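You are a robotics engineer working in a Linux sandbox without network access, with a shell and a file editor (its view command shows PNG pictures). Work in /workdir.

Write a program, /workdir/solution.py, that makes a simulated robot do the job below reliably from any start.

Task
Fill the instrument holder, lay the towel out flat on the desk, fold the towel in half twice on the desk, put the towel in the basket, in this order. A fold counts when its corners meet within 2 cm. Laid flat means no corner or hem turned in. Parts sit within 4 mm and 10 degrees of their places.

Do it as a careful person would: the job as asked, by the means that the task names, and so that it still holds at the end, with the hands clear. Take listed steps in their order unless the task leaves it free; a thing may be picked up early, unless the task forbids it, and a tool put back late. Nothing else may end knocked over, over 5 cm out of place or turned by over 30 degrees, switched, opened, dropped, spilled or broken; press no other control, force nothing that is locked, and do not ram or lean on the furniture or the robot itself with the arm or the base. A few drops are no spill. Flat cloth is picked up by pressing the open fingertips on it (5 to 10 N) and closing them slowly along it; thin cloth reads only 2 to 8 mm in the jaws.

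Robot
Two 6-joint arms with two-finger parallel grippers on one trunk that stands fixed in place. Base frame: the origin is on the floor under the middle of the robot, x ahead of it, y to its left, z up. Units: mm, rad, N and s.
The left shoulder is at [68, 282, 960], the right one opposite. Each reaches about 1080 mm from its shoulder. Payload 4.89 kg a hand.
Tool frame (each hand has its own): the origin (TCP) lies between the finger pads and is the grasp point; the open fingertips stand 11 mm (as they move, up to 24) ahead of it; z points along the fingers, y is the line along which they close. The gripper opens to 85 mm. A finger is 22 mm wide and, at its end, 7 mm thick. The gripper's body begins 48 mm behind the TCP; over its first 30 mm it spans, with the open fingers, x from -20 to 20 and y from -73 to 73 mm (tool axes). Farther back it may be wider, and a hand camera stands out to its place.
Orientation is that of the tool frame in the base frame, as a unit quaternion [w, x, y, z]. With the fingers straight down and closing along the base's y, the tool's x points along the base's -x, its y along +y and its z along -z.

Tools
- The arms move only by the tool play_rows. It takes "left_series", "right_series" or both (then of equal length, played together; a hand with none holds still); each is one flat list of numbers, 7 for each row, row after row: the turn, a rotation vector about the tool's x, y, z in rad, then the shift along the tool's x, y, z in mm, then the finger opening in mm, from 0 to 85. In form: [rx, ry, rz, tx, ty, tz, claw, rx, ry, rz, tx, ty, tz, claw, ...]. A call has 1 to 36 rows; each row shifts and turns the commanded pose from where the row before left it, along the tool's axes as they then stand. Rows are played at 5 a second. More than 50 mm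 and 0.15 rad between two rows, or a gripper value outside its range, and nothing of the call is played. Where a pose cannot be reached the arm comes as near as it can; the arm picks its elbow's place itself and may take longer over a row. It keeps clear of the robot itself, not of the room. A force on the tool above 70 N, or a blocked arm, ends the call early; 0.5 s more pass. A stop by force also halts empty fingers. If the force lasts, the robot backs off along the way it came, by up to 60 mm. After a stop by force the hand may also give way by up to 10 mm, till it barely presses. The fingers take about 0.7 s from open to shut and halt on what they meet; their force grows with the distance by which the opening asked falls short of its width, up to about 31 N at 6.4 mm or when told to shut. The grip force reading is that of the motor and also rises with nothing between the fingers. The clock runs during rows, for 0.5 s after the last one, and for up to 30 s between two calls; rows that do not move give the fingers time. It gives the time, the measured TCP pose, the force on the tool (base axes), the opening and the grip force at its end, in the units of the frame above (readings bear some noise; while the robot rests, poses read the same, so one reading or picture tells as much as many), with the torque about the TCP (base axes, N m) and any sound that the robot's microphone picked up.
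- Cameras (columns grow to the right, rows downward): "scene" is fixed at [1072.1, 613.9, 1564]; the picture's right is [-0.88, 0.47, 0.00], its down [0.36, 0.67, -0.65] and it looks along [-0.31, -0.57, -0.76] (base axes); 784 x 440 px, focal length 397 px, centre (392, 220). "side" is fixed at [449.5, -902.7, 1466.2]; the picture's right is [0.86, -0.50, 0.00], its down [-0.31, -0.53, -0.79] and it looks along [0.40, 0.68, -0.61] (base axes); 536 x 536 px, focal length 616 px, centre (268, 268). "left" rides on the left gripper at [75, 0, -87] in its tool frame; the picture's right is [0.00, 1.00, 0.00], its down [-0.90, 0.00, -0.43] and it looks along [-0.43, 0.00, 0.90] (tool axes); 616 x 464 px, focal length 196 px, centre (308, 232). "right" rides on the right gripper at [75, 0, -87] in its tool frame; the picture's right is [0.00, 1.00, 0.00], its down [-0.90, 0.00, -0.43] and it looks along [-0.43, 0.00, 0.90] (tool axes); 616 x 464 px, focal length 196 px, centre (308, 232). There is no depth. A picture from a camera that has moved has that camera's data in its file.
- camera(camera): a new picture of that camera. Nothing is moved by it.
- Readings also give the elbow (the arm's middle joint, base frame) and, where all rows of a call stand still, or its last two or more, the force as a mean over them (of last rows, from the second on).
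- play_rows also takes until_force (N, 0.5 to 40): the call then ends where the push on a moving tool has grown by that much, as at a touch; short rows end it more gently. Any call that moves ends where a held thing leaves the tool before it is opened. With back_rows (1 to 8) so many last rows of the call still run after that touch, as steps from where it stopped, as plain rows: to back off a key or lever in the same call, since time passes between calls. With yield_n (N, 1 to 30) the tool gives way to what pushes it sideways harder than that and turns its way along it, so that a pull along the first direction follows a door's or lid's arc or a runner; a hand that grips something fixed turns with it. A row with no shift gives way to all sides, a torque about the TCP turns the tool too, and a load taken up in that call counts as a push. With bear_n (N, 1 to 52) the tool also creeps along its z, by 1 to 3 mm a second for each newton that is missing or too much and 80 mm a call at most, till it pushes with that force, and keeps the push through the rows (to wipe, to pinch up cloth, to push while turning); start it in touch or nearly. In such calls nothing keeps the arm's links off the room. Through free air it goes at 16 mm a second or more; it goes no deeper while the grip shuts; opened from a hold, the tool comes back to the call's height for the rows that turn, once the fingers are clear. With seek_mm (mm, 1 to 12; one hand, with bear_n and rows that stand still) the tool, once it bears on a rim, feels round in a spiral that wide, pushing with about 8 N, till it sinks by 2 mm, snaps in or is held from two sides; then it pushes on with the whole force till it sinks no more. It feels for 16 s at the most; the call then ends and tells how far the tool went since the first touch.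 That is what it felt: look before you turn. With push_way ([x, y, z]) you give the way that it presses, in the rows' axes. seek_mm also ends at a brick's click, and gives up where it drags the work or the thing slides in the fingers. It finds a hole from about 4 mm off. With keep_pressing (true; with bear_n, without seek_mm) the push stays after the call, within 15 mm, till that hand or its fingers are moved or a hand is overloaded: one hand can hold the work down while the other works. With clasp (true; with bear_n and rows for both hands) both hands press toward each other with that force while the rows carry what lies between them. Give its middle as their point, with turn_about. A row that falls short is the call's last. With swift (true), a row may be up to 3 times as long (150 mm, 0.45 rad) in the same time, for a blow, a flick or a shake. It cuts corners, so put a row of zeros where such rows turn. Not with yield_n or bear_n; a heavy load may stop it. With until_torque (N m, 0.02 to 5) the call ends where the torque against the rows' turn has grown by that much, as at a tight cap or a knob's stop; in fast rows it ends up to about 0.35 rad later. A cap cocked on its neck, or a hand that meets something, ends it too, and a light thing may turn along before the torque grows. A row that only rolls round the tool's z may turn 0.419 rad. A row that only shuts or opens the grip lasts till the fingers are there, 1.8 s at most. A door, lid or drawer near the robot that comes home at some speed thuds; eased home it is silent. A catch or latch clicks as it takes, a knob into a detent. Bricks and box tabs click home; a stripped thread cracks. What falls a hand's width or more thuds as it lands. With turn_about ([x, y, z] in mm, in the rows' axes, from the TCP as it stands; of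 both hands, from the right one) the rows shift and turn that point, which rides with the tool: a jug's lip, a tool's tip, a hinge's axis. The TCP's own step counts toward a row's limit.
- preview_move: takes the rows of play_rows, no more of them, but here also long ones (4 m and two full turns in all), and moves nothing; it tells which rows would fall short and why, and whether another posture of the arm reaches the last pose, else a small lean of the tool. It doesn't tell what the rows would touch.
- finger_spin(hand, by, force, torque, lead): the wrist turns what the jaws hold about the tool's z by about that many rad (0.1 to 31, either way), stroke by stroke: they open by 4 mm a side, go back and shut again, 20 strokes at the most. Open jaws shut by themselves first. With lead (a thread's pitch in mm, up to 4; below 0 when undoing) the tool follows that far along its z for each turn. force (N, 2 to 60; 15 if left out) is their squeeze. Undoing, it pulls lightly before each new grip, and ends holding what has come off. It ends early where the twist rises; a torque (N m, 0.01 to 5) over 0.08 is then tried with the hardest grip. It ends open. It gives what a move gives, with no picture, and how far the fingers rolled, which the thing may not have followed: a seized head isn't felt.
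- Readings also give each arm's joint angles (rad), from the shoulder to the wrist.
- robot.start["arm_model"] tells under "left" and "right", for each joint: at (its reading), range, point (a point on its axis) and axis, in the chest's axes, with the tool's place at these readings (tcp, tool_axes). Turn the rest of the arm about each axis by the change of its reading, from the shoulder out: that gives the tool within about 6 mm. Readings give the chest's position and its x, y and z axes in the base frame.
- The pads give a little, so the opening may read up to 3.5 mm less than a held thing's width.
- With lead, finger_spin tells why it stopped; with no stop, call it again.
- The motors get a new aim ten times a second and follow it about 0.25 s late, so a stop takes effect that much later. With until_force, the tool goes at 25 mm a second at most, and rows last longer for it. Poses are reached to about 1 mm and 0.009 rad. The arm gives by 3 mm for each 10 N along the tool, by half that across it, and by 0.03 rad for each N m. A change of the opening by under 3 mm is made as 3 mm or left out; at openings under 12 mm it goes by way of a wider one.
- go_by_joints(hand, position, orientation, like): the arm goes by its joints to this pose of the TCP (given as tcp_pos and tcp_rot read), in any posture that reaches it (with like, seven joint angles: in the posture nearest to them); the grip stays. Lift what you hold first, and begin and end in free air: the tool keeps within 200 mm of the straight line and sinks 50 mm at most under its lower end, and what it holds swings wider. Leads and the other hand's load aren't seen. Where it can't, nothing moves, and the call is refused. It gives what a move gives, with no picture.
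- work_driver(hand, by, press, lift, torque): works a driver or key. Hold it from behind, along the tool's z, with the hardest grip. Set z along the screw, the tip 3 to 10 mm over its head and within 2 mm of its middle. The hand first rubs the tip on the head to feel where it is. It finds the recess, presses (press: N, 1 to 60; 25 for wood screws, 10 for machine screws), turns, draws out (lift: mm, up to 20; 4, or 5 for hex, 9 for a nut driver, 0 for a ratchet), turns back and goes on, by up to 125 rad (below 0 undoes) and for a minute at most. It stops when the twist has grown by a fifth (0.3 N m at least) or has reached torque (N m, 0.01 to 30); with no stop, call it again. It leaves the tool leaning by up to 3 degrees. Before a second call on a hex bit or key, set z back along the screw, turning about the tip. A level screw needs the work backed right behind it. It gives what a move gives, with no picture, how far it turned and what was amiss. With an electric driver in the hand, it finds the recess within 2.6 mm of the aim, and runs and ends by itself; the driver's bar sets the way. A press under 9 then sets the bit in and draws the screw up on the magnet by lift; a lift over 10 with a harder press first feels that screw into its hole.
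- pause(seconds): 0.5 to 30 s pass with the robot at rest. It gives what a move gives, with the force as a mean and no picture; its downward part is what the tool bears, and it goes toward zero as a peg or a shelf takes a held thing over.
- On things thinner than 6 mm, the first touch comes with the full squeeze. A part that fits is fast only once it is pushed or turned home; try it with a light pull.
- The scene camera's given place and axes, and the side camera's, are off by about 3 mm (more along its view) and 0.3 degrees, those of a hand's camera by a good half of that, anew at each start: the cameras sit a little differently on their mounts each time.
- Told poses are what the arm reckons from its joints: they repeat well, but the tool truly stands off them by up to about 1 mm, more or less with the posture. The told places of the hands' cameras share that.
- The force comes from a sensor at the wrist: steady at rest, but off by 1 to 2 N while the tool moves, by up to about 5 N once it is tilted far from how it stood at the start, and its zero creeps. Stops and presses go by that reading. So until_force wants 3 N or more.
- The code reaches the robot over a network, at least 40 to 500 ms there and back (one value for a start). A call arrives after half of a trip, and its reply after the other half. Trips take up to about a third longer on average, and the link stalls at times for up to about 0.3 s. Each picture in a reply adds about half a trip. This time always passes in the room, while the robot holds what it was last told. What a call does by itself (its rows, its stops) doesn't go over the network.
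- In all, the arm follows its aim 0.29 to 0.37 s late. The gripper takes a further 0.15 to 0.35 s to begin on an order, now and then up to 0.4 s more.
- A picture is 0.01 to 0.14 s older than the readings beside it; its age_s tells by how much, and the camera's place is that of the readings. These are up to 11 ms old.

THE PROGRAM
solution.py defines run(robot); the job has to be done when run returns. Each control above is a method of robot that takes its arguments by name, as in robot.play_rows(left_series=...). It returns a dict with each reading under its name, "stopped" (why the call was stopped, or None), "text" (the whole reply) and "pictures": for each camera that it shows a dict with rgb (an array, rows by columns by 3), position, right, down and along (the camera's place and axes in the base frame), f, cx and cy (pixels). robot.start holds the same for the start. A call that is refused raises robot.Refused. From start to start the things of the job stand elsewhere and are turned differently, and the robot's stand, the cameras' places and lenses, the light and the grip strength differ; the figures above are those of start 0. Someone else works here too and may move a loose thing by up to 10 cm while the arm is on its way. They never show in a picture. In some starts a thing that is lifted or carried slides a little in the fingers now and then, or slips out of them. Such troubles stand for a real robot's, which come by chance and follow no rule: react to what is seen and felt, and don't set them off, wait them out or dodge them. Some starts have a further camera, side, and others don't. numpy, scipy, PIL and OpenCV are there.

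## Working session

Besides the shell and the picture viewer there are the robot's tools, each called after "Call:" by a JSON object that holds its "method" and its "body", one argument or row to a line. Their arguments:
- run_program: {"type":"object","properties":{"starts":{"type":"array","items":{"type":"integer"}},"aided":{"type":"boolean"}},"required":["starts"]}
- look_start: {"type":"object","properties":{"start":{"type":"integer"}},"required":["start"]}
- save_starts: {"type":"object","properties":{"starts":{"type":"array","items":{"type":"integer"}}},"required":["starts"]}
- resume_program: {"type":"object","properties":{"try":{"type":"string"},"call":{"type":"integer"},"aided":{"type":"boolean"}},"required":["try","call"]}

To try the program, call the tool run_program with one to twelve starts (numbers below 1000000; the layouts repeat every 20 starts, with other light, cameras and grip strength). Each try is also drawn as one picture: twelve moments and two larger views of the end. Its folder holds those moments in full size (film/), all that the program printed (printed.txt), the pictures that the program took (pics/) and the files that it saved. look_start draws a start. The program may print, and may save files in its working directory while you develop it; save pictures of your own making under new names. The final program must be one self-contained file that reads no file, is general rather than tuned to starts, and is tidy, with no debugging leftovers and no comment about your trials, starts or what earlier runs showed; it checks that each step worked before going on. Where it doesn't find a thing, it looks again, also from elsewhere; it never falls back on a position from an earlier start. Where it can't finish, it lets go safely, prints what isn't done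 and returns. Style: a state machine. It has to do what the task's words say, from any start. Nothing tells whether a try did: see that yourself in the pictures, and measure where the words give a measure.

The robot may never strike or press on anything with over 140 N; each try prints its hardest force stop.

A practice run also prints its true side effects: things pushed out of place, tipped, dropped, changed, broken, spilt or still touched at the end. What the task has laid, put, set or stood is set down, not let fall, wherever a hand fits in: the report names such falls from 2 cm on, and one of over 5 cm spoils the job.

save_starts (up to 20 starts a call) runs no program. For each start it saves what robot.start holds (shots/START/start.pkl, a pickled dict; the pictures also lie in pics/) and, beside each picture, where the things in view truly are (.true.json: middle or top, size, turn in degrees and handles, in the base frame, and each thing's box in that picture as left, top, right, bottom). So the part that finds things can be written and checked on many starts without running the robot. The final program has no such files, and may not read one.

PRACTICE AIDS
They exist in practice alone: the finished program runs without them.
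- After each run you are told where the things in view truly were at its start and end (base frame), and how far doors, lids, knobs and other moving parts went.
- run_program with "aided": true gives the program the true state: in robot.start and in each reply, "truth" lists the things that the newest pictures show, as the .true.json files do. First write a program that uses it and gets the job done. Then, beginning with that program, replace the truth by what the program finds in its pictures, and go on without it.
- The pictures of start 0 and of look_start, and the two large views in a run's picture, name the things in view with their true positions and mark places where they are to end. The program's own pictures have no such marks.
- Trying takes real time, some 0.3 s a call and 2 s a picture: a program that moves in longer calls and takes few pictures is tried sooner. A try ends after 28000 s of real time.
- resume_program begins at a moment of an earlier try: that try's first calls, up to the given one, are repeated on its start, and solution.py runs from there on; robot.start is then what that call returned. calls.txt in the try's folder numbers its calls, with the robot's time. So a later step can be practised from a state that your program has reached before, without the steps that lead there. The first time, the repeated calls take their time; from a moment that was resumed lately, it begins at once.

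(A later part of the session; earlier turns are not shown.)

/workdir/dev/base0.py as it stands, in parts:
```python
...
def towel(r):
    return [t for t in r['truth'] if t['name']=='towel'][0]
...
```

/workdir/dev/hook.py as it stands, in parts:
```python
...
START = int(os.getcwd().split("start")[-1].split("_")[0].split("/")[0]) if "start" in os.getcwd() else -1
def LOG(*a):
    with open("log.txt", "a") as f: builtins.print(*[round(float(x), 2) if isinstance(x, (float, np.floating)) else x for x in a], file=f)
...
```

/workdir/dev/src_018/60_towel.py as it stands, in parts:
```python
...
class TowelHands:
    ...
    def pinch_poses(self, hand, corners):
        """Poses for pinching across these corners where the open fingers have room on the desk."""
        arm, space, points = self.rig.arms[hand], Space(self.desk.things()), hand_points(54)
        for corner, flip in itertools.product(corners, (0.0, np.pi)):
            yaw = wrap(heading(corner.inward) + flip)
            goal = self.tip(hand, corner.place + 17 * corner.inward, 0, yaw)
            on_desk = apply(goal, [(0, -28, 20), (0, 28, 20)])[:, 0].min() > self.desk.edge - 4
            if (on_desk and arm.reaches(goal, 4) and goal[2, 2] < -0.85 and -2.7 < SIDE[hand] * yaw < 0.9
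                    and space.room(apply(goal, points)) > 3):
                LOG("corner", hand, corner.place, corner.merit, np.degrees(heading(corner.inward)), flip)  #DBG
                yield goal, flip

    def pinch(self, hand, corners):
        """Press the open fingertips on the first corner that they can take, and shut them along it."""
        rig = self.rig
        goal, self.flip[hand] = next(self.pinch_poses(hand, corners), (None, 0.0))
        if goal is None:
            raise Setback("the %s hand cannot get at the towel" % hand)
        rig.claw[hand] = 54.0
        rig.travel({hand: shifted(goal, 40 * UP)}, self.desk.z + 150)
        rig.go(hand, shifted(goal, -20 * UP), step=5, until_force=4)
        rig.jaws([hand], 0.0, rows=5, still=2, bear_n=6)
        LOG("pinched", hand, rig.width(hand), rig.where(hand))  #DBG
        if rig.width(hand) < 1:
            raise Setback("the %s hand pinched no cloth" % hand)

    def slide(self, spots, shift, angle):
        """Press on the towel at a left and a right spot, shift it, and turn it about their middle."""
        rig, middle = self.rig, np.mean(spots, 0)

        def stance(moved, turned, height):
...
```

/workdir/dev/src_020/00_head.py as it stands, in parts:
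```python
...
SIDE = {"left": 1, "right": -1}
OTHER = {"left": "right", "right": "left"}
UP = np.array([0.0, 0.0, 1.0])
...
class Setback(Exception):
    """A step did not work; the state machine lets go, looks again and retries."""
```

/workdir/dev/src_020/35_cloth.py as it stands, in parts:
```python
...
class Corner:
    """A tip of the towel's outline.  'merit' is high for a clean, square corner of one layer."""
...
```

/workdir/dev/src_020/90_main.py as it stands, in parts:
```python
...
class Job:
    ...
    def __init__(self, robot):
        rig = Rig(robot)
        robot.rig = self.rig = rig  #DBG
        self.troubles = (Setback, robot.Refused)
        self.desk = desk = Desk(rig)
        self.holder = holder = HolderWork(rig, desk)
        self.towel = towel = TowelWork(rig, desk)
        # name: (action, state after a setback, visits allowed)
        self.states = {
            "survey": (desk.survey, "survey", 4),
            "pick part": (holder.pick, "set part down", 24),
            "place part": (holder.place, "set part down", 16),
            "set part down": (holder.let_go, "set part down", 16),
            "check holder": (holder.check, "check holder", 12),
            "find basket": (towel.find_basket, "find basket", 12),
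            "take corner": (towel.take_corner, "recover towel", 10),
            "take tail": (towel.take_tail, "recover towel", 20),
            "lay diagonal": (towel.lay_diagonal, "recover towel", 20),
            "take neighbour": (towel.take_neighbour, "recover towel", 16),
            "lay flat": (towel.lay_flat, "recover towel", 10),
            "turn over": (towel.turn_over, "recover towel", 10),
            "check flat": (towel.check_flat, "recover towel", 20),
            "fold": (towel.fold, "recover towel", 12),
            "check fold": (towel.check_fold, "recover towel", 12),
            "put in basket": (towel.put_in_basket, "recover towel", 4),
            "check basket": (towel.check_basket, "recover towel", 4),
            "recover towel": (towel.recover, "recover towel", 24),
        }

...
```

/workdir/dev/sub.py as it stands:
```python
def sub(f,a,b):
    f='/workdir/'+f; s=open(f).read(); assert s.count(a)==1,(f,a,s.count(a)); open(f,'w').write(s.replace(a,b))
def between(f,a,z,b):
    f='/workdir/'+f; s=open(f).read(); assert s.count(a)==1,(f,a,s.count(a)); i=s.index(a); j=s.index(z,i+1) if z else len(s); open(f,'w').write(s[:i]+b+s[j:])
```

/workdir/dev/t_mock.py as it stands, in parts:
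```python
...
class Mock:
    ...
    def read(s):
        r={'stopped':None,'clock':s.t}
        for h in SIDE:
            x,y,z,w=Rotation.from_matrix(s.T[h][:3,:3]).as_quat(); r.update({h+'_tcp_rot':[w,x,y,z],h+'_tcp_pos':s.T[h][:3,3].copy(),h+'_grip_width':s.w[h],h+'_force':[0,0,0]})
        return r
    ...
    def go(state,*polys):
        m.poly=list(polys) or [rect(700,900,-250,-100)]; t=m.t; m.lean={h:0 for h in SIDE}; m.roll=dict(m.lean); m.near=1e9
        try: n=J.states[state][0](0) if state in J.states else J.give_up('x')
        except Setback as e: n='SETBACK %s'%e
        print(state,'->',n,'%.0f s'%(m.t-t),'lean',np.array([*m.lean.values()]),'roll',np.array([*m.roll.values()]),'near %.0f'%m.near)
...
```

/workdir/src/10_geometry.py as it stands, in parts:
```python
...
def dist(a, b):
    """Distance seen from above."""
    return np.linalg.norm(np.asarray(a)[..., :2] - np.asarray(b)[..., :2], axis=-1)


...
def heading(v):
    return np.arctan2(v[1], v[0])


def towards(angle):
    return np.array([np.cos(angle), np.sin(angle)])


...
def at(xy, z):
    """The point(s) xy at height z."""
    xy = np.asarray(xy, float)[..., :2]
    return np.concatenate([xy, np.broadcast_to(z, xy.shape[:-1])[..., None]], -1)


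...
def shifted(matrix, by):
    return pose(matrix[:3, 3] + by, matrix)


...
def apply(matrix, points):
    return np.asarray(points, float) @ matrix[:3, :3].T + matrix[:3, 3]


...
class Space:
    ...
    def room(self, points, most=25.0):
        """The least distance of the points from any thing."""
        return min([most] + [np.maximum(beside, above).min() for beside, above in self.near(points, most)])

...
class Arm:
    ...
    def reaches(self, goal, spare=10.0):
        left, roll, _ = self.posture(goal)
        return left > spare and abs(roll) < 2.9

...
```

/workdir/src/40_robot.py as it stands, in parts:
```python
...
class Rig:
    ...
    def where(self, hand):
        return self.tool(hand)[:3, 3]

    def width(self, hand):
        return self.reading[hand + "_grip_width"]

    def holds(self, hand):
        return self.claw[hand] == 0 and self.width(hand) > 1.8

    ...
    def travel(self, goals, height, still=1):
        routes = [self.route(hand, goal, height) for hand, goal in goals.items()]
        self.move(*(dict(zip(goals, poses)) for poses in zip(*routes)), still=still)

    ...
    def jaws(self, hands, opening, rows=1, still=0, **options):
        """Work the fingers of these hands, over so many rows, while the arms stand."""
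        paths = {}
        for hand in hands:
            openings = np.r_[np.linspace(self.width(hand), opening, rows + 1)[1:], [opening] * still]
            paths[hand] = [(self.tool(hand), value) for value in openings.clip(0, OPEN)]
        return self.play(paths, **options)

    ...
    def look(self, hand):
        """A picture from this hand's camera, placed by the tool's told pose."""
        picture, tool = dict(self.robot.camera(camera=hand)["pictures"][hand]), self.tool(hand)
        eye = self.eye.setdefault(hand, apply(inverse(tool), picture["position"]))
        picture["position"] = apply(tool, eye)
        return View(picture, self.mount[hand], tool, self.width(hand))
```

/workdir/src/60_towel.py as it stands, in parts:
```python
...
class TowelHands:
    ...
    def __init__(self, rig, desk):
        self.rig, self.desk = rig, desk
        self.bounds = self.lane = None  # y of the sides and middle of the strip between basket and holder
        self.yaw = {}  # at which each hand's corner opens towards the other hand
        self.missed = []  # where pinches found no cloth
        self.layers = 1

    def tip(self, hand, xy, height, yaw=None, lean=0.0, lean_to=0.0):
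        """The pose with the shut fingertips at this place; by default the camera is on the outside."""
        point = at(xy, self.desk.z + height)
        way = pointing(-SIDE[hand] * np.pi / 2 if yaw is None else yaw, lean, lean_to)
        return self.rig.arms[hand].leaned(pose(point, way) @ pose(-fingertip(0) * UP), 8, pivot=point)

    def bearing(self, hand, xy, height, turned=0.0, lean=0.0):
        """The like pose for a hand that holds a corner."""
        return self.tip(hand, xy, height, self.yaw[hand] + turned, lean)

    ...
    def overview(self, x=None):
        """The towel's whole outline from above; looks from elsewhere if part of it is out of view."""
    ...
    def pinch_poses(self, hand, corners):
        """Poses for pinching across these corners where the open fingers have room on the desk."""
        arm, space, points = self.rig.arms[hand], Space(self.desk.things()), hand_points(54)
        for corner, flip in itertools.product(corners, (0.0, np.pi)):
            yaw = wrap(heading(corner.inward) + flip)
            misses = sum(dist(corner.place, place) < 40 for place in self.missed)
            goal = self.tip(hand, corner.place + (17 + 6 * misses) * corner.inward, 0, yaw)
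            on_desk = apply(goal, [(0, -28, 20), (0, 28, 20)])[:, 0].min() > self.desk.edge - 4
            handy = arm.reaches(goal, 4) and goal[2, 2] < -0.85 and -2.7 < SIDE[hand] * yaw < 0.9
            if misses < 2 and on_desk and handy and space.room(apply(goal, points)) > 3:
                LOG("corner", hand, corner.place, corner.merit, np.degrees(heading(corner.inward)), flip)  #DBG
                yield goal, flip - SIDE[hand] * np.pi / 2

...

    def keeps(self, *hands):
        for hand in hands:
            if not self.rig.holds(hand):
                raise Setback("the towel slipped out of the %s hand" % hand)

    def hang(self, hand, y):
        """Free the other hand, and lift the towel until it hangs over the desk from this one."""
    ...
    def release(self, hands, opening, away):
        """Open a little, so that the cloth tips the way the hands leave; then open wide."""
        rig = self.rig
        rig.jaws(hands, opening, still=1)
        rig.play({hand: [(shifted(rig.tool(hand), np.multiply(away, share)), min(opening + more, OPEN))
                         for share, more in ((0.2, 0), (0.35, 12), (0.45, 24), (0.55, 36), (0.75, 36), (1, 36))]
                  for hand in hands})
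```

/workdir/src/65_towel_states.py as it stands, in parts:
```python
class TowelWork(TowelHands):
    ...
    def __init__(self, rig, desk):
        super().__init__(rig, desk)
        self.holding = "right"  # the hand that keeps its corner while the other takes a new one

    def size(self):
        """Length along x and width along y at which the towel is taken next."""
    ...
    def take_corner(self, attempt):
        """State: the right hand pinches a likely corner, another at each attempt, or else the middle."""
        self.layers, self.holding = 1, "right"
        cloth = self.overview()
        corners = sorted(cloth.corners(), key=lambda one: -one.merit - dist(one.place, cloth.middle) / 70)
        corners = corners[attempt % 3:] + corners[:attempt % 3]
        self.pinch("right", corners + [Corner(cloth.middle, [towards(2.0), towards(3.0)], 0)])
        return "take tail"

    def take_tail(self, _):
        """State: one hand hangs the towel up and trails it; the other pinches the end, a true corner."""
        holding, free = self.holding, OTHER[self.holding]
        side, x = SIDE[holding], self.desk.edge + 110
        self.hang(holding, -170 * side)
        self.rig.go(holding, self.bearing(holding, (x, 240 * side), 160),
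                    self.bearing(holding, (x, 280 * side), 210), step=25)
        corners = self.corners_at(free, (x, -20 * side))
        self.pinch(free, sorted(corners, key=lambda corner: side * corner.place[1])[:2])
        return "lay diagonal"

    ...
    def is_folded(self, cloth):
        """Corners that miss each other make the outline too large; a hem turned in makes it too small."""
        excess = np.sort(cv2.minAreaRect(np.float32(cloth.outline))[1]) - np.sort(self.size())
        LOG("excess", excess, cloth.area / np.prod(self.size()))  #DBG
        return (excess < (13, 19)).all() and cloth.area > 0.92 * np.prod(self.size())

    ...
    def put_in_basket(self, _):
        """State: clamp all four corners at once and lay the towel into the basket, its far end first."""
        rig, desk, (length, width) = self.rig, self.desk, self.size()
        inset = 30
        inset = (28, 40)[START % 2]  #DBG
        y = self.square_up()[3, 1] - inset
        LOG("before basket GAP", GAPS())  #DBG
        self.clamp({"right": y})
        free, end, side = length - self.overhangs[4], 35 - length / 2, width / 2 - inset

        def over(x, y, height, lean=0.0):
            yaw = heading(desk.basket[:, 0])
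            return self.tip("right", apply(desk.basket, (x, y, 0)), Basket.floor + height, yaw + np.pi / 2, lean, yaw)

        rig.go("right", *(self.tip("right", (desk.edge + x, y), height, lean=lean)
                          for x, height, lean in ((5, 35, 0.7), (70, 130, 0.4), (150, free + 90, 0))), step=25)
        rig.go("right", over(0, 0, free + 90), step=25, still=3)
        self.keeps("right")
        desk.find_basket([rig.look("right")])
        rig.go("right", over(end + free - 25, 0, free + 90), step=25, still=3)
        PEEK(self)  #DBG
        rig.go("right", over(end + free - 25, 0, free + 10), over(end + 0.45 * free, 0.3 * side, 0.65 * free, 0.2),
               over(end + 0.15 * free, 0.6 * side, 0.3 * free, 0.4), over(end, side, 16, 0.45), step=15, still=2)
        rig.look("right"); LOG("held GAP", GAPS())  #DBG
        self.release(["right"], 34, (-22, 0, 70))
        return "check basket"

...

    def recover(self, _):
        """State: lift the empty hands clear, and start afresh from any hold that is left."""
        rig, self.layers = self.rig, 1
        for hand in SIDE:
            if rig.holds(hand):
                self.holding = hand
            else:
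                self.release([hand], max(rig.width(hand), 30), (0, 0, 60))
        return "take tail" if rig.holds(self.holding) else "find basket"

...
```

View /workdir/v/a.png

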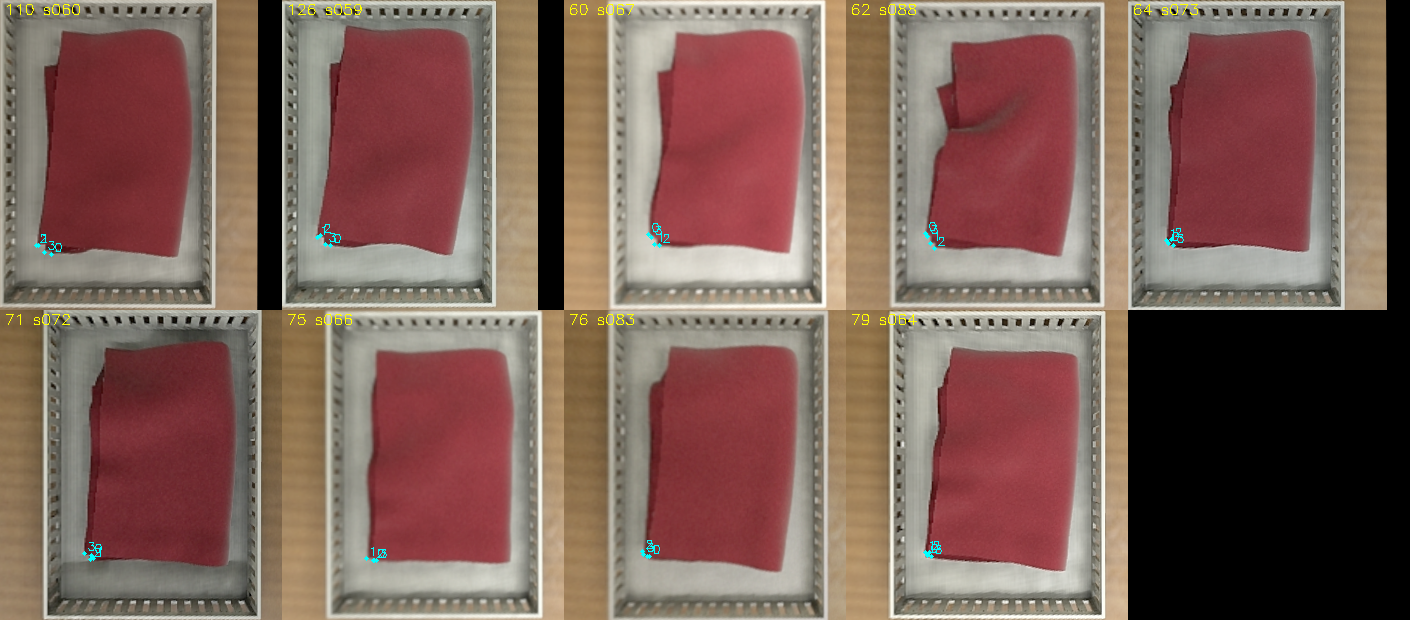

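```bash
cd /workdir; cp -r src dev/src_022; cat > dev/ed.py <<'E'
exec(open('/workdir/dev/sub.py').read())
T='src/60_towel.py'; S='src/65_towel_states.py'
sub(T,'''        self.missed = []  # where pinches found no cloth
''','')
between(T,'''            misses = sum(''','''    def keeps''','''            goal = self.tip(hand, corner.place + 17 * corner.inward, 0, yaw)
            on_desk = apply(goal, [(0, -28, 20), (0, 28, 20)])[:, 0].min() > self.desk.edge - 4
            handy = arm.reaches(goal, 4) and goal[2, 2] < -0.85 and -2.7 < SIDE[hand] * yaw < 0.9
            if on_desk and handy and space.room(apply(goal, points)) > 3:
                LOG("corner", hand, corner.place, corner.merit, np.degrees(heading(corner.inward)), flip)  #DBG
                yield corner, goal, flip - SIDE[hand] * np.pi / 2

    def pinch(self, hand, corners):
        """Press the open fingertips on the first corner that they can take, and shut them along it."""
        rig = self.rig
        corner, goal, self.yaw[hand] = next(self.pinch_poses(hand, corners), (None, None, 0.0))
        if corner is None:
            raise Setback("the %s hand cannot get at the towel" % hand)
        for deeper in (0.0, 12.0):  # the very tip hangs best, but cloth bunches more surely farther in
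            spot = shifted(goal, at(deeper * corner.inward, 0.0))
            rig.claw[hand] = 54 + deeper
            rig.travel({hand: shifted(spot, 45 * UP)}, self.desk.z + 150)
            rig.go(hand, shifted(spot, -20 * UP), step=5, until_force=4)
            rig.jaws([hand], 0.0, rows=5, still=2, bear_n=6)
            LOG("pinched", hand, rig.width(hand), rig.where(hand))  #DBG
            if rig.holds(hand):
                return
        raise Setback("the %s hand pinched no cloth" % hand)

''')
sub(S,'''takes a new one
''','''takes a new one
        self.setbacks = 0       # since the towel was last picked up
''')
between(S,'''        """State: the right hand pinches a likely corner''','''        side, x = SIDE[holding]''','''        """State: the right hand pinches a likely corner, another at each attempt, or else the middle."""
        self.holding, self.setbacks = "right", 0
        cloth = self.overview()
        corners = cloth.corners() if self.layers == 1 else []  # folded, it opens only if taken by its top layer
        corners.sort(key=lambda corner: -corner.merit - dist(corner.place, cloth.middle) / 70)
        first, middle = attempt % 3, Corner(cloth.middle, [towards(2.0), towards(3.0)], 0)
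        self.pinch("right", corners[first:] + corners[:first] + [middle])
        return "take tail"

    def take_tail(self, _):
        """State: one hand hangs the towel up and trails it; the other pinches the end, a true corner."""
        self.layers, holding, free = 1, self.holding, OTHER[self.holding]
''')
sub(S,'''        inset = 30
        inset = (28, 40)[START % 2]  #DBG
''','''        inset = 36  # farther from the corners, these droop and land turned under
''')
sub(S,'35 - length / 2','27 - length / 2')
between(S,'''        rig.go("right", over(end + free - 25, 0, free + 90)''','''        rig.look("right"); LOG("held''','''        rig.go("right", over(end + free - 23, 0.35 * side, free + 90), step=25, still=3)
        rig.go("right", over(end + free - 23, 0.35 * side, free + 10),
               over(end + 0.45 * free, 0.55 * side, 0.65 * free, 0.2),
               over(end + 0.15 * free, 0.75 * side, 0.3 * free, 0.4), over(end, side, 16, 0.45), step=15, still=2)
''')
sub(S,'> 0.92 * np','> 0.88 * np')
between(S,'''    def recover''',None,'''    def free_hands(self):
        """Open the empty hands and lift them clear; tells whether one still holds the towel."""
        for hand in SIDE:
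            if self.rig.holds(hand):
                self.holding = hand
            else:
                self.release([hand], max(self.rig.width(hand), 30), (0, 0, 60))
        return self.rig.holds(self.holding)

    def let_go(self, _):
        """Set the towel down on the desk if a hand holds it."""
        if self.free_hands():
            hand, edge = self.holding, self.desk.edge
            self.hang(hand, self.lane)
            self.rig.go(hand, self.bearing(hand, (edge + 150, self.lane), 300),
                        self.bearing(hand, (edge + 330, self.lane), 30), step=25)
            self.release([hand], 40, (0, 0, 120))

    def recover(self, attempt):
        """State: go on from a hold that is left, unless that has failed before; else start afresh."""
        self.setbacks += 1
        if self.setbacks > 1:
            self.let_go(attempt)
        elif self.free_hands():
            return "take tail"
        return "find basket"
''')
M='src/90_main.py'
for a,b in (('"find basket", 12','"find basket", 30'),('take_corner, "recover towel", 10','take_corner, "recover towel", 20'),('take_tail, "recover towel", 20','take_tail, "recover towel", 40'),('lay_diagonal, "recover towel", 20','lay_diagonal, "recover towel", 40'),('take_neighbour, "recover towel", 16','take_neighbour, "recover towel", 24'),('lay_flat, "recover towel", 10','lay_flat, "recover towel", 14'),('turn_over, "recover towel", 10','turn_over, "recover towel", 14'),('check_flat, "recover towel", 20','check_flat, "recover towel", 28'),('recover, "recover towel", 24','recover, "recover towel", 40')): sub(M,a,b)
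E
python3 dev/ed.py; python3 dev/t_mock.py | tail -16 | cut -c1-100; cd dev; python3 build.py 'LIMIT = 1100; FORCE=(146,130,80,99); AFTER=260'
```

```text
take corner -> take tail 13 s lean [0. 0.] roll [1.51 2.57] near 176
take tail -> lay diagonal 29 s lean [0.  0.6] roll [1.76 2.56] near 144
lay diagonal -> take neighbour 25 s lean [0.   0.12] roll [1.4 1.7] near 201
take neighbour -> lay flat 13 s lean [0.  0.1] roll [0.   1.58] near 96
lay flat -> check flat 23 s lean [0.48 0.26] roll [1.39 0.73] near 81
check flat -> fold 17 s lean [0.58 0.36] roll [1.51 1.56] near 137
turn over -> check flat 43 s lean [1.05 1.05] roll [1.51 1.54] near 69
fold -> check fold 35 s lean [1.05 1.05] roll [1.51 1.54] near 99
check fold -> fold 3 s lean [0. 0.] roll [1.51 1.5 ] near 99
fold -> check fold 49 s lean [1.05 1.05] roll [2.08 2.29] near 24
put in basket -> check basket 57 s lean [0.2  1.05] roll [2.02 2.23] near 24
check basket -> done 2 s lean [0.   0.45] roll [0.   1.74] near 457
Gave up at 'x'. Not done: fill the holder; lay the towel flat and fold it twice; put the towel in th
give up -> None 25 s lean [0.  0.2] roll [1.76 1.67] near 280
recover towel -> find basket 6 s lean [0.   0.04] roll [1.76 1.35] near 386
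home 7.000000000000002
1899 lines
```

Call:
{"method": "run_program", "body": {
  "starts": [146,130,80,99,85,87,96,78,82,97,91,72],
  "aided": true
}}

```text
start 146: the program ran to its end; ended at 1040 s after 409 calls; force stops 0; side effects: trap towel is still touched; picture: runs/023_start146/film.png
truly, at the start (base frame, mm): instrument holder middle [908.0, 352.0, 751.0], turned 17.0 degrees; tone block middle [703.0, 457.0, 758.0], turned -16.0 degrees; cowbell middle [732.0, 333.0, 755.0], turned -97.0 degrees; pitch pipe middle [852.0, 105.0, 752.0], turned 155.0 degrees; hand bell middle [734.0, 156.0, 786.0], turned 105.0 degrees; tube shaker middle [647.0, 198.0, 775.0], turned 69.0 degrees; tube shaker middle [664.0, 104.0, 775.0], turned 94.0 degrees; towel middle [769.0, -125.0, 764.0], its own corners [[826.0, -143.0, 743.0], [880.0, -45.0, 749.0], [773.0, -32.0, 746.0], [612.0, -228.0, 757.0]], 24% lying open; desk top [940.0, -50.0, 740.0], turned -90.0 degrees; basket top [790.0, -420.0, 744.0], turned -90.0 degrees; basket middle [790.0, -420.0, 760.0], turned -90.0 degrees
truly, at the end (base frame, mm): instrument holder middle [908.0, 352.0, 751.0], turned 17.0 degrees; tone block middle [851.0, 400.0, 764.0], turned 17.0 degrees; cowbell middle [873.0, 280.0, 761.0], turned 17.0 degrees; pitch pipe middle [979.0, 313.0, 758.0], turned -82.0 degrees; hand bell middle [883.0, 349.0, 792.0], turned 122.0 degrees; tube shaker middle [952.0, 436.0, 781.0], turned 86.0 degrees; tube shaker middle [970.0, 375.0, 781.0], turned 67.0 degrees; towel middle [485.0, -96.0, 1108.0], its own corners [[508.0, -220.0, 1058.0], [472.0, -22.0, 1034.0], [488.0, 176.0, 1162.0], [494.0, -29.0, 1047.0]], 17% lying open; desk top [940.0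, -50.0, 740.0], turned -90.0 degrees; basket top [790.0, -420.0, 744.0], turned -90.0 degrees

start 130: the program ran to its end; ended at 862 s after 369 calls; force stops 0; side effects: none; picture: runs/023_start130/film.png
truly, at the start (base frame, mm): instrument holder middle [919.0, 296.0, 751.0], turned 0.0 degrees; tone block middle [654.0, 326.0, 758.0], turned -88.0 degrees; cowbell middle [746.0, 462.0, 755.0], turned -171.0 degrees; pitch pipe middle [747.0, 148.0, 752.0], turned -108.0 degrees; hand bell middle [874.0, 78.0, 786.0], turned 58.0 degrees; tube shaker middle [671.0, 184.0, 775.0], turned 18.0 degrees; tube shaker middle [644.0, 83.0, 775.0], turned -31.0 degrees; towel middle [855.0, -108.0, 764.0], its own corners [[917.0, -99.0, 743.0], [919.0, 10.0, 746.0], [822.0, -23.0, 745.0], [752.0, -265.0, 747.0]], 24% lying open; basket top [790.0, -420.0, 744.0], turned -90.0 degrees
truly, at the end (base frame, mm): instrument holder middle [919.0, 296.0, 751.0], turned 0.0 degrees; tone block middle [879.0, 360.0, 764.0], turned 179.0 degrees; cowbell middle [864.0, 239.0, 761.0], turned -1.0 degrees; pitch pipe middle [974.0, 238.0, 758.0], turned -94.0 degrees; hand bell middle [893.0, 301.0, 792.0], turned 73.0 degrees; tube shaker middle [985.0, 362.0, 781.0], turned 152.0 degrees; tube shaker middle [984.0, 301.0, 781.0], turned 28.0 degrees; towel middle [801.0, -90.0, 743.0], its own corners [[1027.0, 59.0, 743.0], [1031.0, -238.0, 748.0], [573.0, -239.0, 738.0], [574.0, 59.0, 739.0]], 100% lying open; desk top [940.0, -50.0, 740.0], turned -90.0 degrees; basket top [790.0, -420.0, 744.0], turned -90.0 degrees; leaflet middle [1160.0, 192.0, 873.0], turned -89.0 degrees; basket middle [790.0, -420.0, 760.0], turned -90.0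 degrees

start 80: the program ran to its end; ended at 1106 s after 418 calls; force stops 0; side effects: trap towel is still touched; picture: runs/023_start80/film.png
truly, at the start (base frame, mm): instrument holder middle [930.0, 225.0, 751.0], turned 172.0 degrees; tone block middle [628.0, 213.0, 758.0], turned -99.0 degrees; cowbell middle [707.0, 308.0, 755.0], turned -95.0 degrees; pitch pipe middle [725.0, 194.0, 752.0], turned 58.0 degrees; hand bell middle [730.0, 91.0, 786.0], turned 91.0 degrees; tube shaker middle [863.0, 63.0, 775.0], turned 53.0 degrees; tube shaker middle [701.0, -33.0, 775.0], turned -143.0 degrees; towel middle [820.0, -117.0, 762.0], its own corners [[878.0, -130.0, 743.0], [927.0, -27.0, 747.0], [822.0, -31.0, 746.0], [679.0, -220.0, 743.0]], 23% lying open; basket top [790.0, -470.0, 744.0], turned -90.0 degrees; basket middle [790.0, -470.0, 760.0], turned -90.0 degrees
truly, at the end (base frame, mm): instrument holder middle [930.0, 225.0, 751.0], turned 172.0 degrees; tone block middle [960.0, 157.0, 764.0], turned 172.0 degrees; cowbell middle [990.0, 276.0, 761.0], turned 172.0 degrees; pitch pipe middle [881.0, 290.0, 758.0], turned 70.0 degrees; hand bell middle [954.0, 219.0, 792.0], turned -158.0 degrees; tube shaker middle [855.0, 169.0, 781.0], turned 60.0 degrees; tube shaker middle [864.0, 230.0, 781.0], turned -61.0 degrees; towel middle [702.0, -288.0, 875.0], its own corners [[714.0, -211.0, 862.0], [709.0, -201.0, 883.0], [723.0, -208.0, 907.0], [690.0, -231.0, 743.0]], 13% lying open; desk top [940.0, -100.0, 740.0], turned -90.0 degrees; basket top [790.0, -470.0, 744.0], turned -90.0 degrees; basket middle [790.0, -470.0, 760.0], turned -90.0 degrees

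start 99: the program ran to its end; ended at 907 s after 393 calls; force stops 0; side effects: trap towel is still touched; picture: runs/023_start99/film.png
truly, at the start (base frame, mm): instrument holder middle [876.0, 218.0, 751.0], turned 87.0 degrees; tone block middle [701.0, 352.0, 758.0], turned 69.0 degrees; cowbell middle [729.0, -17.0, 755.0], turned 8.0 degrees; pitch pipe middle [677.0, 213.0, 752.0], turned -144.0 degrees; hand bell middle [710.0, 64.0, 786.0], turned 49.0 degrees; tube shaker middle [886.0, 439.0, 775.0], turned 63.0 degrees; tube shaker middle [896.0, 14.0, 775.0], turned 68.0 degrees; towel middle [831.0, -137.0, 763.0], its own corners [[889.0, -140.0, 743.0], [921.0, -32.0, 755.0], [811.0, -44.0, 746.0], [702.0, -276.0, 751.0]], 24% lying open; desk top [940.0, -100.0, 740.0], turned -90.0 degrees; basket top [790.0, -470.0, 744.0], turned -90.0 degrees; basket middle [790.0, -470.0, 760.0], turned -90.0 degrees
truly, at the end (base frame, mm): instrument holder middle [876.0, 218.0, 751.0], turned 87.0 degrees; tone block middle [812.0, 182.0, 764.0], turned -93.0 degrees; cowbell middle [932.0, 161.0, 761.0], turned 87.0 degrees; pitch pipe middle [936.0, 271.0, 758.0], turned -141.0 degrees; hand bell middle [871.0, 193.0, 792.0], turned 61.0 degrees; tube shaker middle [875.0, 284.0, 781.0], turned 44.0 degrees; tube shaker middle [813.0, 287.0, 781.0], turned 80.0 degrees; towel middle [836.0, -120.0, 746.0], its own corners [[1079.0, -42.0, 752.0], [1053.0, -267.0, 748.0], [598.0, -227.0, 744.0], [634.0, -103.0, 743.0]], 75% lying open; desk top [940.0, -100.0, 740.0], turned -90.0 degrees; basket top [790.0, -470.0, 744.0], turned -90.0 degrees

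start 85: the program ran to its end; ended at 1018 s after 423 calls; force stops 0; side effects: none; picture: runs/023_start85/film.png
truly, at the start (base frame, mm): instrument holder middle [911.0, 122.0, 751.0], turned -168.0 degrees; tone block middle [703.0, 413.0, 758.0], turned -99.0 degrees; cowbell middle [912.0, 375.0, 755.0], turned -4.0 degrees; pitch pipe middle [709.0, 20.0, 752.0], turned 80.0 degrees; hand bell middle [973.0, 298.0, 786.0], turned 164.0 degrees; tube shaker middle [662.0, 182.0, 775.0], turned 10.0 degrees; tube shaker middle [728.0, 156.0, 775.0], turned 31.0 degrees; towel middle [796.0, -204.0, 763.0], its own corners [[859.0, -195.0, 743.0], [865.0, -86.0, 748.0], [770.0, -117.0, 748.0], [682.0, -358.0, 748.0]], 24% lying open; desk top [940.0, -100.0, 740.0], turned -90.0 degrees; basket top [790.0, -470.0, 744.0], turned -90.0 degrees; basket middle [790.0, -470.0, 760.0], turned -90.0 degrees
truly, at the end (base frame, mm): instrument holder middle [911.0, 122.0, 751.0], turned -168.0 degrees; tone block middle [961.0, 68.0, 764.0], turned -168.0 degrees; cowbell middle [952.0, 191.0, 761.0], turned -168.0 degrees; pitch pipe middle [843.0, 167.0, 758.0], turned 95.0 degrees; hand bell middle [935.0, 123.0, 792.0], turned 161.0 degrees; tube shaker middle [847.0, 104.0, 781.0], turned -23.0 degrees; tube shaker middle [860.0, 42.0, 781.0], turned 28.0 degrees; towel middle [787.0, -467.0, 758.0], its own corners [[685.0, -393.0, 763.0], [682.0, -391.0, 755.0], [672.0, -398.0, 749.0], [687.0, -397.0, 768.0]], 27% lying open; desk top [940.0, -100.0, 740.0], turned -90.0 degrees; basket top [790.0, -470.0, 744.0], turned -90.0 degrees; basket middle [790.0, -470.0, 760.0], turned -90.0 degrees

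start 87: the program ran to its end; ended at 725 s after 295 calls; force stops 0; side effects: none; picture: runs/023_start87/film.png
truly, at the start (base frame, mm): instrument holder middle [917.0, 154.0, 751.0], turned 101.0 degrees; tone block middle [822.0, 385.0, 758.0], turned -103.0 degrees; cowbell middle [723.0, 271.0, 755.0], turned -91.0 degrees; pitch pipe middle [732.0, 470.0, 752.0], turned 60.0 degrees; hand bell middle [647.0, 171.0, 786.0], turned 178.0 degrees; tube shaker middle [683.0, -22.0, 775.0], turned -113.0 degrees; tube shaker middle [782.0, -11.0, 775.0], turned -102.0 degrees; towel middle [818.0, -188.0, 763.0], its own corners [[870.0, -219.0, 743.0], [944.0, -136.0, 746.0], [847.0, -103.0, 746.0], [655.0, -239.0, 782.0]], 23% lying open; desk top [940.0, -100.0, 740.0], turned -90.0 degrees; basket top [790.0, -470.0, 744.0], turned -90.0 degrees; basket middle [790.0, -470.0, 760.0], turned -90.0 degrees
truly, at the end (base frame, mm): instrument holder middle [917.0, 154.0, 751.0], turned 101.0 degrees; tone block middle [862.0, 104.0, 764.0], turned 100.0 degrees; cowbell middle [984.0, 113.0, 761.0], turned 101.0 degrees; pitch pipe middle [963.0, 219.0, 758.0], turned 146.0 degrees; hand bell middle [918.0, 130.0, 792.0], turned -172.0 degrees; tube shaker middle [900.0, 219.0, 781.0], turned -88.0 degrees; tube shaker middle [839.0, 207.0, 781.0], turned -91.0 degrees; towel middle [789.0, -475.0, 758.0], its own corners [[680.0, -404.0, 755.0], [686.0, -398.0, 761.0], [686.0, -408.0, 767.0], [678.0, -406.0, 747.0]], 26% lying open; desk top [940.0, -100.0, 740.0], turned -90.0 degrees; basket top [790.0, -470.0, 744.0], turned -90.0 degrees; basket middle [790.0, -470.0, 760.0], turned -90.0 degrees

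start 96: the program ran to its end; ended at 764 s after 331 calls; force stops 0; side effects: none; picture: runs/023_start96/film.png
truly, at the start (base frame, mm): instrument holder middle [915.0, 158.0, 751.0], turned -71.0 degrees; tone block middle [702.0, 302.0, 758.0], turned 101.0 degrees; cowbell middle [646.0, 163.0, 755.0], turned 109.0 degrees; pitch pipe middle [693.0, -8.0, 752.0], turned -96.0 degrees; hand bell middle [739.0, 114.0, 786.0], turned -73.0 degrees; tube shaker middle [721.0, 188.0, 775.0], turned 117.0 degrees; tube shaker middle [641.0, 69.0, 775.0], turned -55.0 degrees; towel middle [822.0, -154.0, 763.0], its own corners [[883.0, -155.0, 743.0], [904.0, -47.0, 747.0], [806.0, -62.0, 747.0], [686.0, -286.0, 772.0]], 24% lying open; basket top [790.0, -470.0, 744.0], turned -90.0 degrees; basket middle [790.0, -470.0, 760.0], turned -90.0 degrees
truly, at the end (base frame, mm): instrument holder middle [914.0, 158.0, 751.0], turned -71.0 degrees; tone block middle [959.0, 215.0, 764.0], turned -71.0 degrees; cowbell middle [841.0, 190.0, 761.0], turned -72.0 degrees; pitch pipe middle [877.0, 86.0, 758.0], turned -75.0 degrees; hand bell middle [910.0, 183.0, 792.0], turned -70.0 degrees; tube shaker middle [997.0, 117.0, 781.0], turned 121.0 degrees; tube shaker middle [939.0, 96.0, 781.0], turned -52.0 degrees; towel middle [789.0, -475.0, 758.0], its own corners [[694.0, -396.0, 759.0], [685.0, -404.0, 753.0], [685.0, -405.0, 747.0], [695.0, -400.0, 765.0]], 25% lying open; desk top [940.0, -100.0, 740.0], turned -90.0 degrees; basket top [790.0, -470.0, 744.0], turned -90.0 degrees; basket middle [790.0, -470.0, 760.0], turned -90.0 degrees

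start 78: the program ran to its end; ended at 1129 s after 390 calls; force stops 0; side effects: none; picture: runs/023_start78/film.png
truly, at the start (base frame, mm): instrument holder middle [918.0, 165.0, 751.0], turned 116.0 degrees; tone block middle [630.0, 240.0, 758.0], turned -89.0 degrees; cowbell middle [798.0, 430.0, 755.0], turned 74.0 degrees; pitch pipe middle [733.0, 233.0, 752.0], turned -86.0 degrees; hand bell middle [681.0, -37.0, 786.0], turned -85.0 degrees; tube shaker middle [735.0, 141.0, 775.0], turned 47.0 degrees; tube shaker middle [644.0, 98.0, 775.0], turned 3.0 degrees; towel middle [754.0, -145.0, 763.0], its own corners [[814.0, -148.0, 743.0], [850.0, -42.0, 754.0], [743.0, -59.0, 750.0], [623.0, -267.0, 743.0]], 22% lying open; desk top [940.0, -100.0, 740.0], turned -90.0 degrees; basket top [790.0, -470.0, 744.0], turned -90.0 degrees
truly, at the end (base frame, mm): instrument holder middle [918.0, 165.0, 751.0], turned 116.0 degrees; tone block middle [880.0, 103.0, 764.0], turned -65.0 degrees; cowbell middle [993.0, 141.0, 761.0], turned 116.0 degrees; pitch pipe middle [946.0, 241.0, 758.0], turned -47.0 degrees; hand bell middle [925.0, 141.0, 792.0], turned -60.0 degrees; tube shaker middle [830.0, 196.0, 781.0], turned 58.0 degrees; tube shaker middle [886.0, 223.0, 781.0], turned 14.0 degrees; towel middle [756.0, -169.0, 746.0], its own corners [[869.0, -313.0, 745.0], [864.0, -18.0, 743.0], [868.0, -25.0, 752.0], [868.0, -316.0, 751.0]], 52% lying open; desk top [940.0, -100.0, 740.0], turned -90.0 degrees; basket top [790.0, -470.0, 744.0], turned -90.0 degrees; basket middle [790.0, -470.0, 760.0], turned -90.0 degrees; leaflet middle [1169.0, 200.0, 873.0], turned -90.0 degrees

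start 82: the program ran to its end; ended at 1080 s after 431 calls; force stops 0; side effects: none; picture: runs/023_start82/film.png
truly, at the start (base frame, mm): instrument holder middle [890.0, 189.0, 751.0], turned -85.0 degrees; tone block middle [707.0, 405.0, 758.0], turned 105.0 degrees; cowbell middle [736.0, 293.0, 755.0], turned -86.0 degrees; pitch pipe middle [707.0, 209.0, 752.0], turned -89.0 degrees; hand bell middle [672.0, 116.0, 786.0], turned -66.0 degrees; tube shaker middle [643.0, -18.0, 775.0], turned 133.0 degrees; tube shaker middle [640.0, 188.0, 775.0], turned -72.0 degrees; towel middle [822.0, -140.0, 763.0], its own corners [[884.0, -141.0, 743.0], [906.0, -32.0, 747.0], [804.0, -53.0, 747.0], [694.0, -279.0, 747.0]], 24% lying open; desk top [940.0, -100.0, 740.0], turned -90.0 degrees; basket top [790.0, -470.0, 744.0], turned -90.0 degrees; basket middle [790.0, -470.0, 760.0], turned -90.0 degrees
truly, at the end (base frame, mm): instrument holder middle [890.0, 189.0, 751.0], turned -85.0 degrees; tone block middle [948.0, 236.0, 764.0], turned 95.0 degrees; cowbell middle [828.0, 239.0, 761.0], turned -85.0 degrees; pitch pipe middle [836.0, 128.0, 758.0], turned -98.0 degrees; hand bell middle [892.0, 216.0, 792.0], turned -60.0 degrees; tube shaker middle [899.0, 124.0, 781.0], turned 153.0 degrees; tube shaker middle [953.0, 114.0, 777.0], turned -22.0 degrees; towel middle [790.0, -467.0, 759.0], its own corners [[677.0, -402.0, 747.0], [690.0, -396.0, 773.0], [689.0, -392.0, 762.0], [685.0, -397.0, 755.0]], 25% lying open; desk top [940.0, -100.0, 740.0], turned -90.0 degrees; basket top [790.0, -470.0, 744.0], turned -90.0 degrees; basket middle [790.0, -470.0, 760.0], turned -90.0 degrees

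start 97: the program ran to its end; ended at 705 s after 300 calls; force stops 0; side effects: none; picture: runs/023_start97/film.png
truly, at the start (base frame, mm): instrument holder middle [934.0, 212.0, 751.0], turned -95.0 degrees; tone block middle [684.0, 358.0, 758.0], turned -89.0 degrees; cowbell middle [765.0, 309.0, 755.0], turned -82.0 degrees; pitch pipe middle [724.0, 196.0, 752.0], turned -172.0 degrees; hand bell middle [770.0, 104.0, 786.0], turned -29.0 degrees; tube shaker middle [666.0, -24.0, 775.0], turned -15.0 degrees; tube shaker middle [876.0, 467.0, 775.0], turned 59.0 degrees; towel middle [765.0, -145.0, 764.0], its own corners [[827.0, -146.0, 743.0], [850.0, -37.0, 749.0], [748.0, -56.0, 747.0], [628.0, -278.0, 746.0]], 24% lying open; desk top [940.0, -100.0, 740.0], turned -90.0 degrees; basket top [790.0, -470.0, 744.0], turned -90.0 degrees
truly, at the end (base frame, mm): instrument holder middle [934.0, 212.0, 751.0], turned -95.0 degrees; tone block middle [997.0, 245.0, 764.0], turned -95.0 degrees; cowbell middle [879.0, 272.0, 761.0], turned -96.0 degrees; pitch pipe middle [870.0, 161.0, 758.0], turned -160.0 degrees; hand bell middle [938.0, 236.0, 792.0], turned -19.0 degrees; tube shaker middle [931.0, 147.0, 781.0], turned 6.0 degrees; tube shaker middle [994.0, 140.0, 781.0], turned 40.0 degrees; towel middle [787.0, -472.0, 758.0], its own corners [[679.0, -402.0, 747.0], [689.0, -400.0, 771.0], [688.0, -394.0, 760.0], [682.0, -398.0, 752.0]], 26% lying open; desk top [940.0, -100.0, 740.0], turned -90.0 degrees; basket top [790.0, -470.0, 744.0], turned -90.0 degrees; basket middle [790.0, -470.0, 760.0], turned -90.0 degrees

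start 91: the program ran to its end; ended at 665 s after 285 calls; force stops 0; side effects: none; picture: runs/023_start91/film.png
truly, at the start (base frame, mm): instrument holder middle [940.0, 231.0, 751.0], turned 2.0 degrees; tone block middle [644.0, 315.0, 758.0], turned -86.0 degrees; cowbell middle [713.0, 53.0, 755.0], turned 87.0 degrees; pitch pipe middle [700.0, 160.0, 752.0], turned 95.0 degrees; hand bell middle [906.0, 37.0, 786.0], turned -89.0 degrees; tube shaker middle [716.0, -41.0, 775.0], turned 178.0 degrees; tube shaker middle [717.0, 289.0, 775.0], turned -73.0 degrees; towel middle [789.0, -197.0, 764.0], its own corners [[845.0, -212.0, 743.0], [902.0, -115.0, 754.0], [779.0, -109.0, 753.0], [634.0, -289.0, 744.0]], 22% lying open; desk top [940.0, -100.0, 740.0], turned -90.0 degrees; basket top [790.0, -470.0, 744.0], turned -90.0 degrees
truly, at the end (base frame, mm): instrument holder middle [940.0, 231.0, 751.0], turned 2.0 degrees; tone block middle [897.0, 292.0, 764.0], turned 2.0 degrees; cowbell middle [887.0, 169.0, 761.0], turned 2.0 degrees; pitch pipe middle [997.0, 175.0, 758.0], turned 97.0 degrees; hand bell middle [915.0, 233.0, 792.0], turned -71.0 degrees; tube shaker middle [1007.0, 238.0, 781.0], turned 150.0 degrees; tube shaker middle [1004.0, 299.0, 781.0], turned -86.0 degrees; towel middle [787.0, -468.0, 756.0], its own corners [[684.0, -399.0, 766.0], [674.0, -401.0, 747.0], [681.0, -396.0, 751.0], [686.0, -394.0, 761.0]], 26% lying open; desk top [940.0, -100.0, 740.0], turned -90.0 degrees; basket top [790.0, -470.0, 744.0], turned -90.0 degrees; basket middle [790.0, -470.0, 760.0], turned -90.0 degrees

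start 72: the program ran to its end; ended at 738 s after 314 calls; force stops 0; side effects: none; picture: runs/023_start72/film.png
truly, at the start (base frame, mm): instrument holder middle [928.0, 211.0, 751.0], turned -162.0 degrees; tone block middle [815.0, 419.0, 758.0], turned 124.0 degrees; cowbell middle [686.0, 256.0, 755.0], turned -62.0 degrees; pitch pipe middle [826.0, 11.0, 752.0], turned 127.0 degrees; hand bell middle [652.0, 76.0, 786.0], turned 99.0 degrees; tube shaker middle [722.0, 95.0, 775.0], turned -33.0 degrees; tube shaker middle [716.0, 364.0, 775.0], turned 52.0 degrees; towel middle [783.0, -151.0, 764.0], its own corners [[841.0, -160.0, 743.0], [883.0, -58.0, 751.0], [772.0, -64.0, 749.0], [661.0, -270.0, 743.0]], 23% lying open; desk top [940.0, -100.0, 740.0], turned -90.0 degrees; basket top [790.0, -470.0, 744.0], turned -90.0 degrees
truly, at the end (base frame, mm): instrument holder middle [928.0, 211.0, 751.0], turned -162.0 degrees; tone block middle [985.0, 165.0, 764.0], turned -162.0 degrees; cowbell middle [960.0, 284.0, 761.0], turned -162.0 degrees; pitch pipe middle [855.0, 249.0, 758.0], turned 145.0 degrees; hand bell middle [953.0, 217.0, 792.0], turned 102.0 degrees; tube shaker middle [886.0, 127.0, 781.0], turned -30.0 degrees; tube shaker middle [866.0, 186.0, 781.0], turned 10.0 degrees; towel middle [794.0, -473.0, 758.0], its own corners [[676.0, -414.0, 747.0], [693.0, -405.0, 770.0], [692.0, -401.0, 760.0], [680.0, -408.0, 753.0]], 26% lying open; desk top [940.0, -100.0, 740.0], turned -90.0 degrees; basket top [790.0, -470.0, 744.0], turned -90.0 degrees; basket middle [790.0, -470.0, 760.0], turned -90.0 degrees
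```

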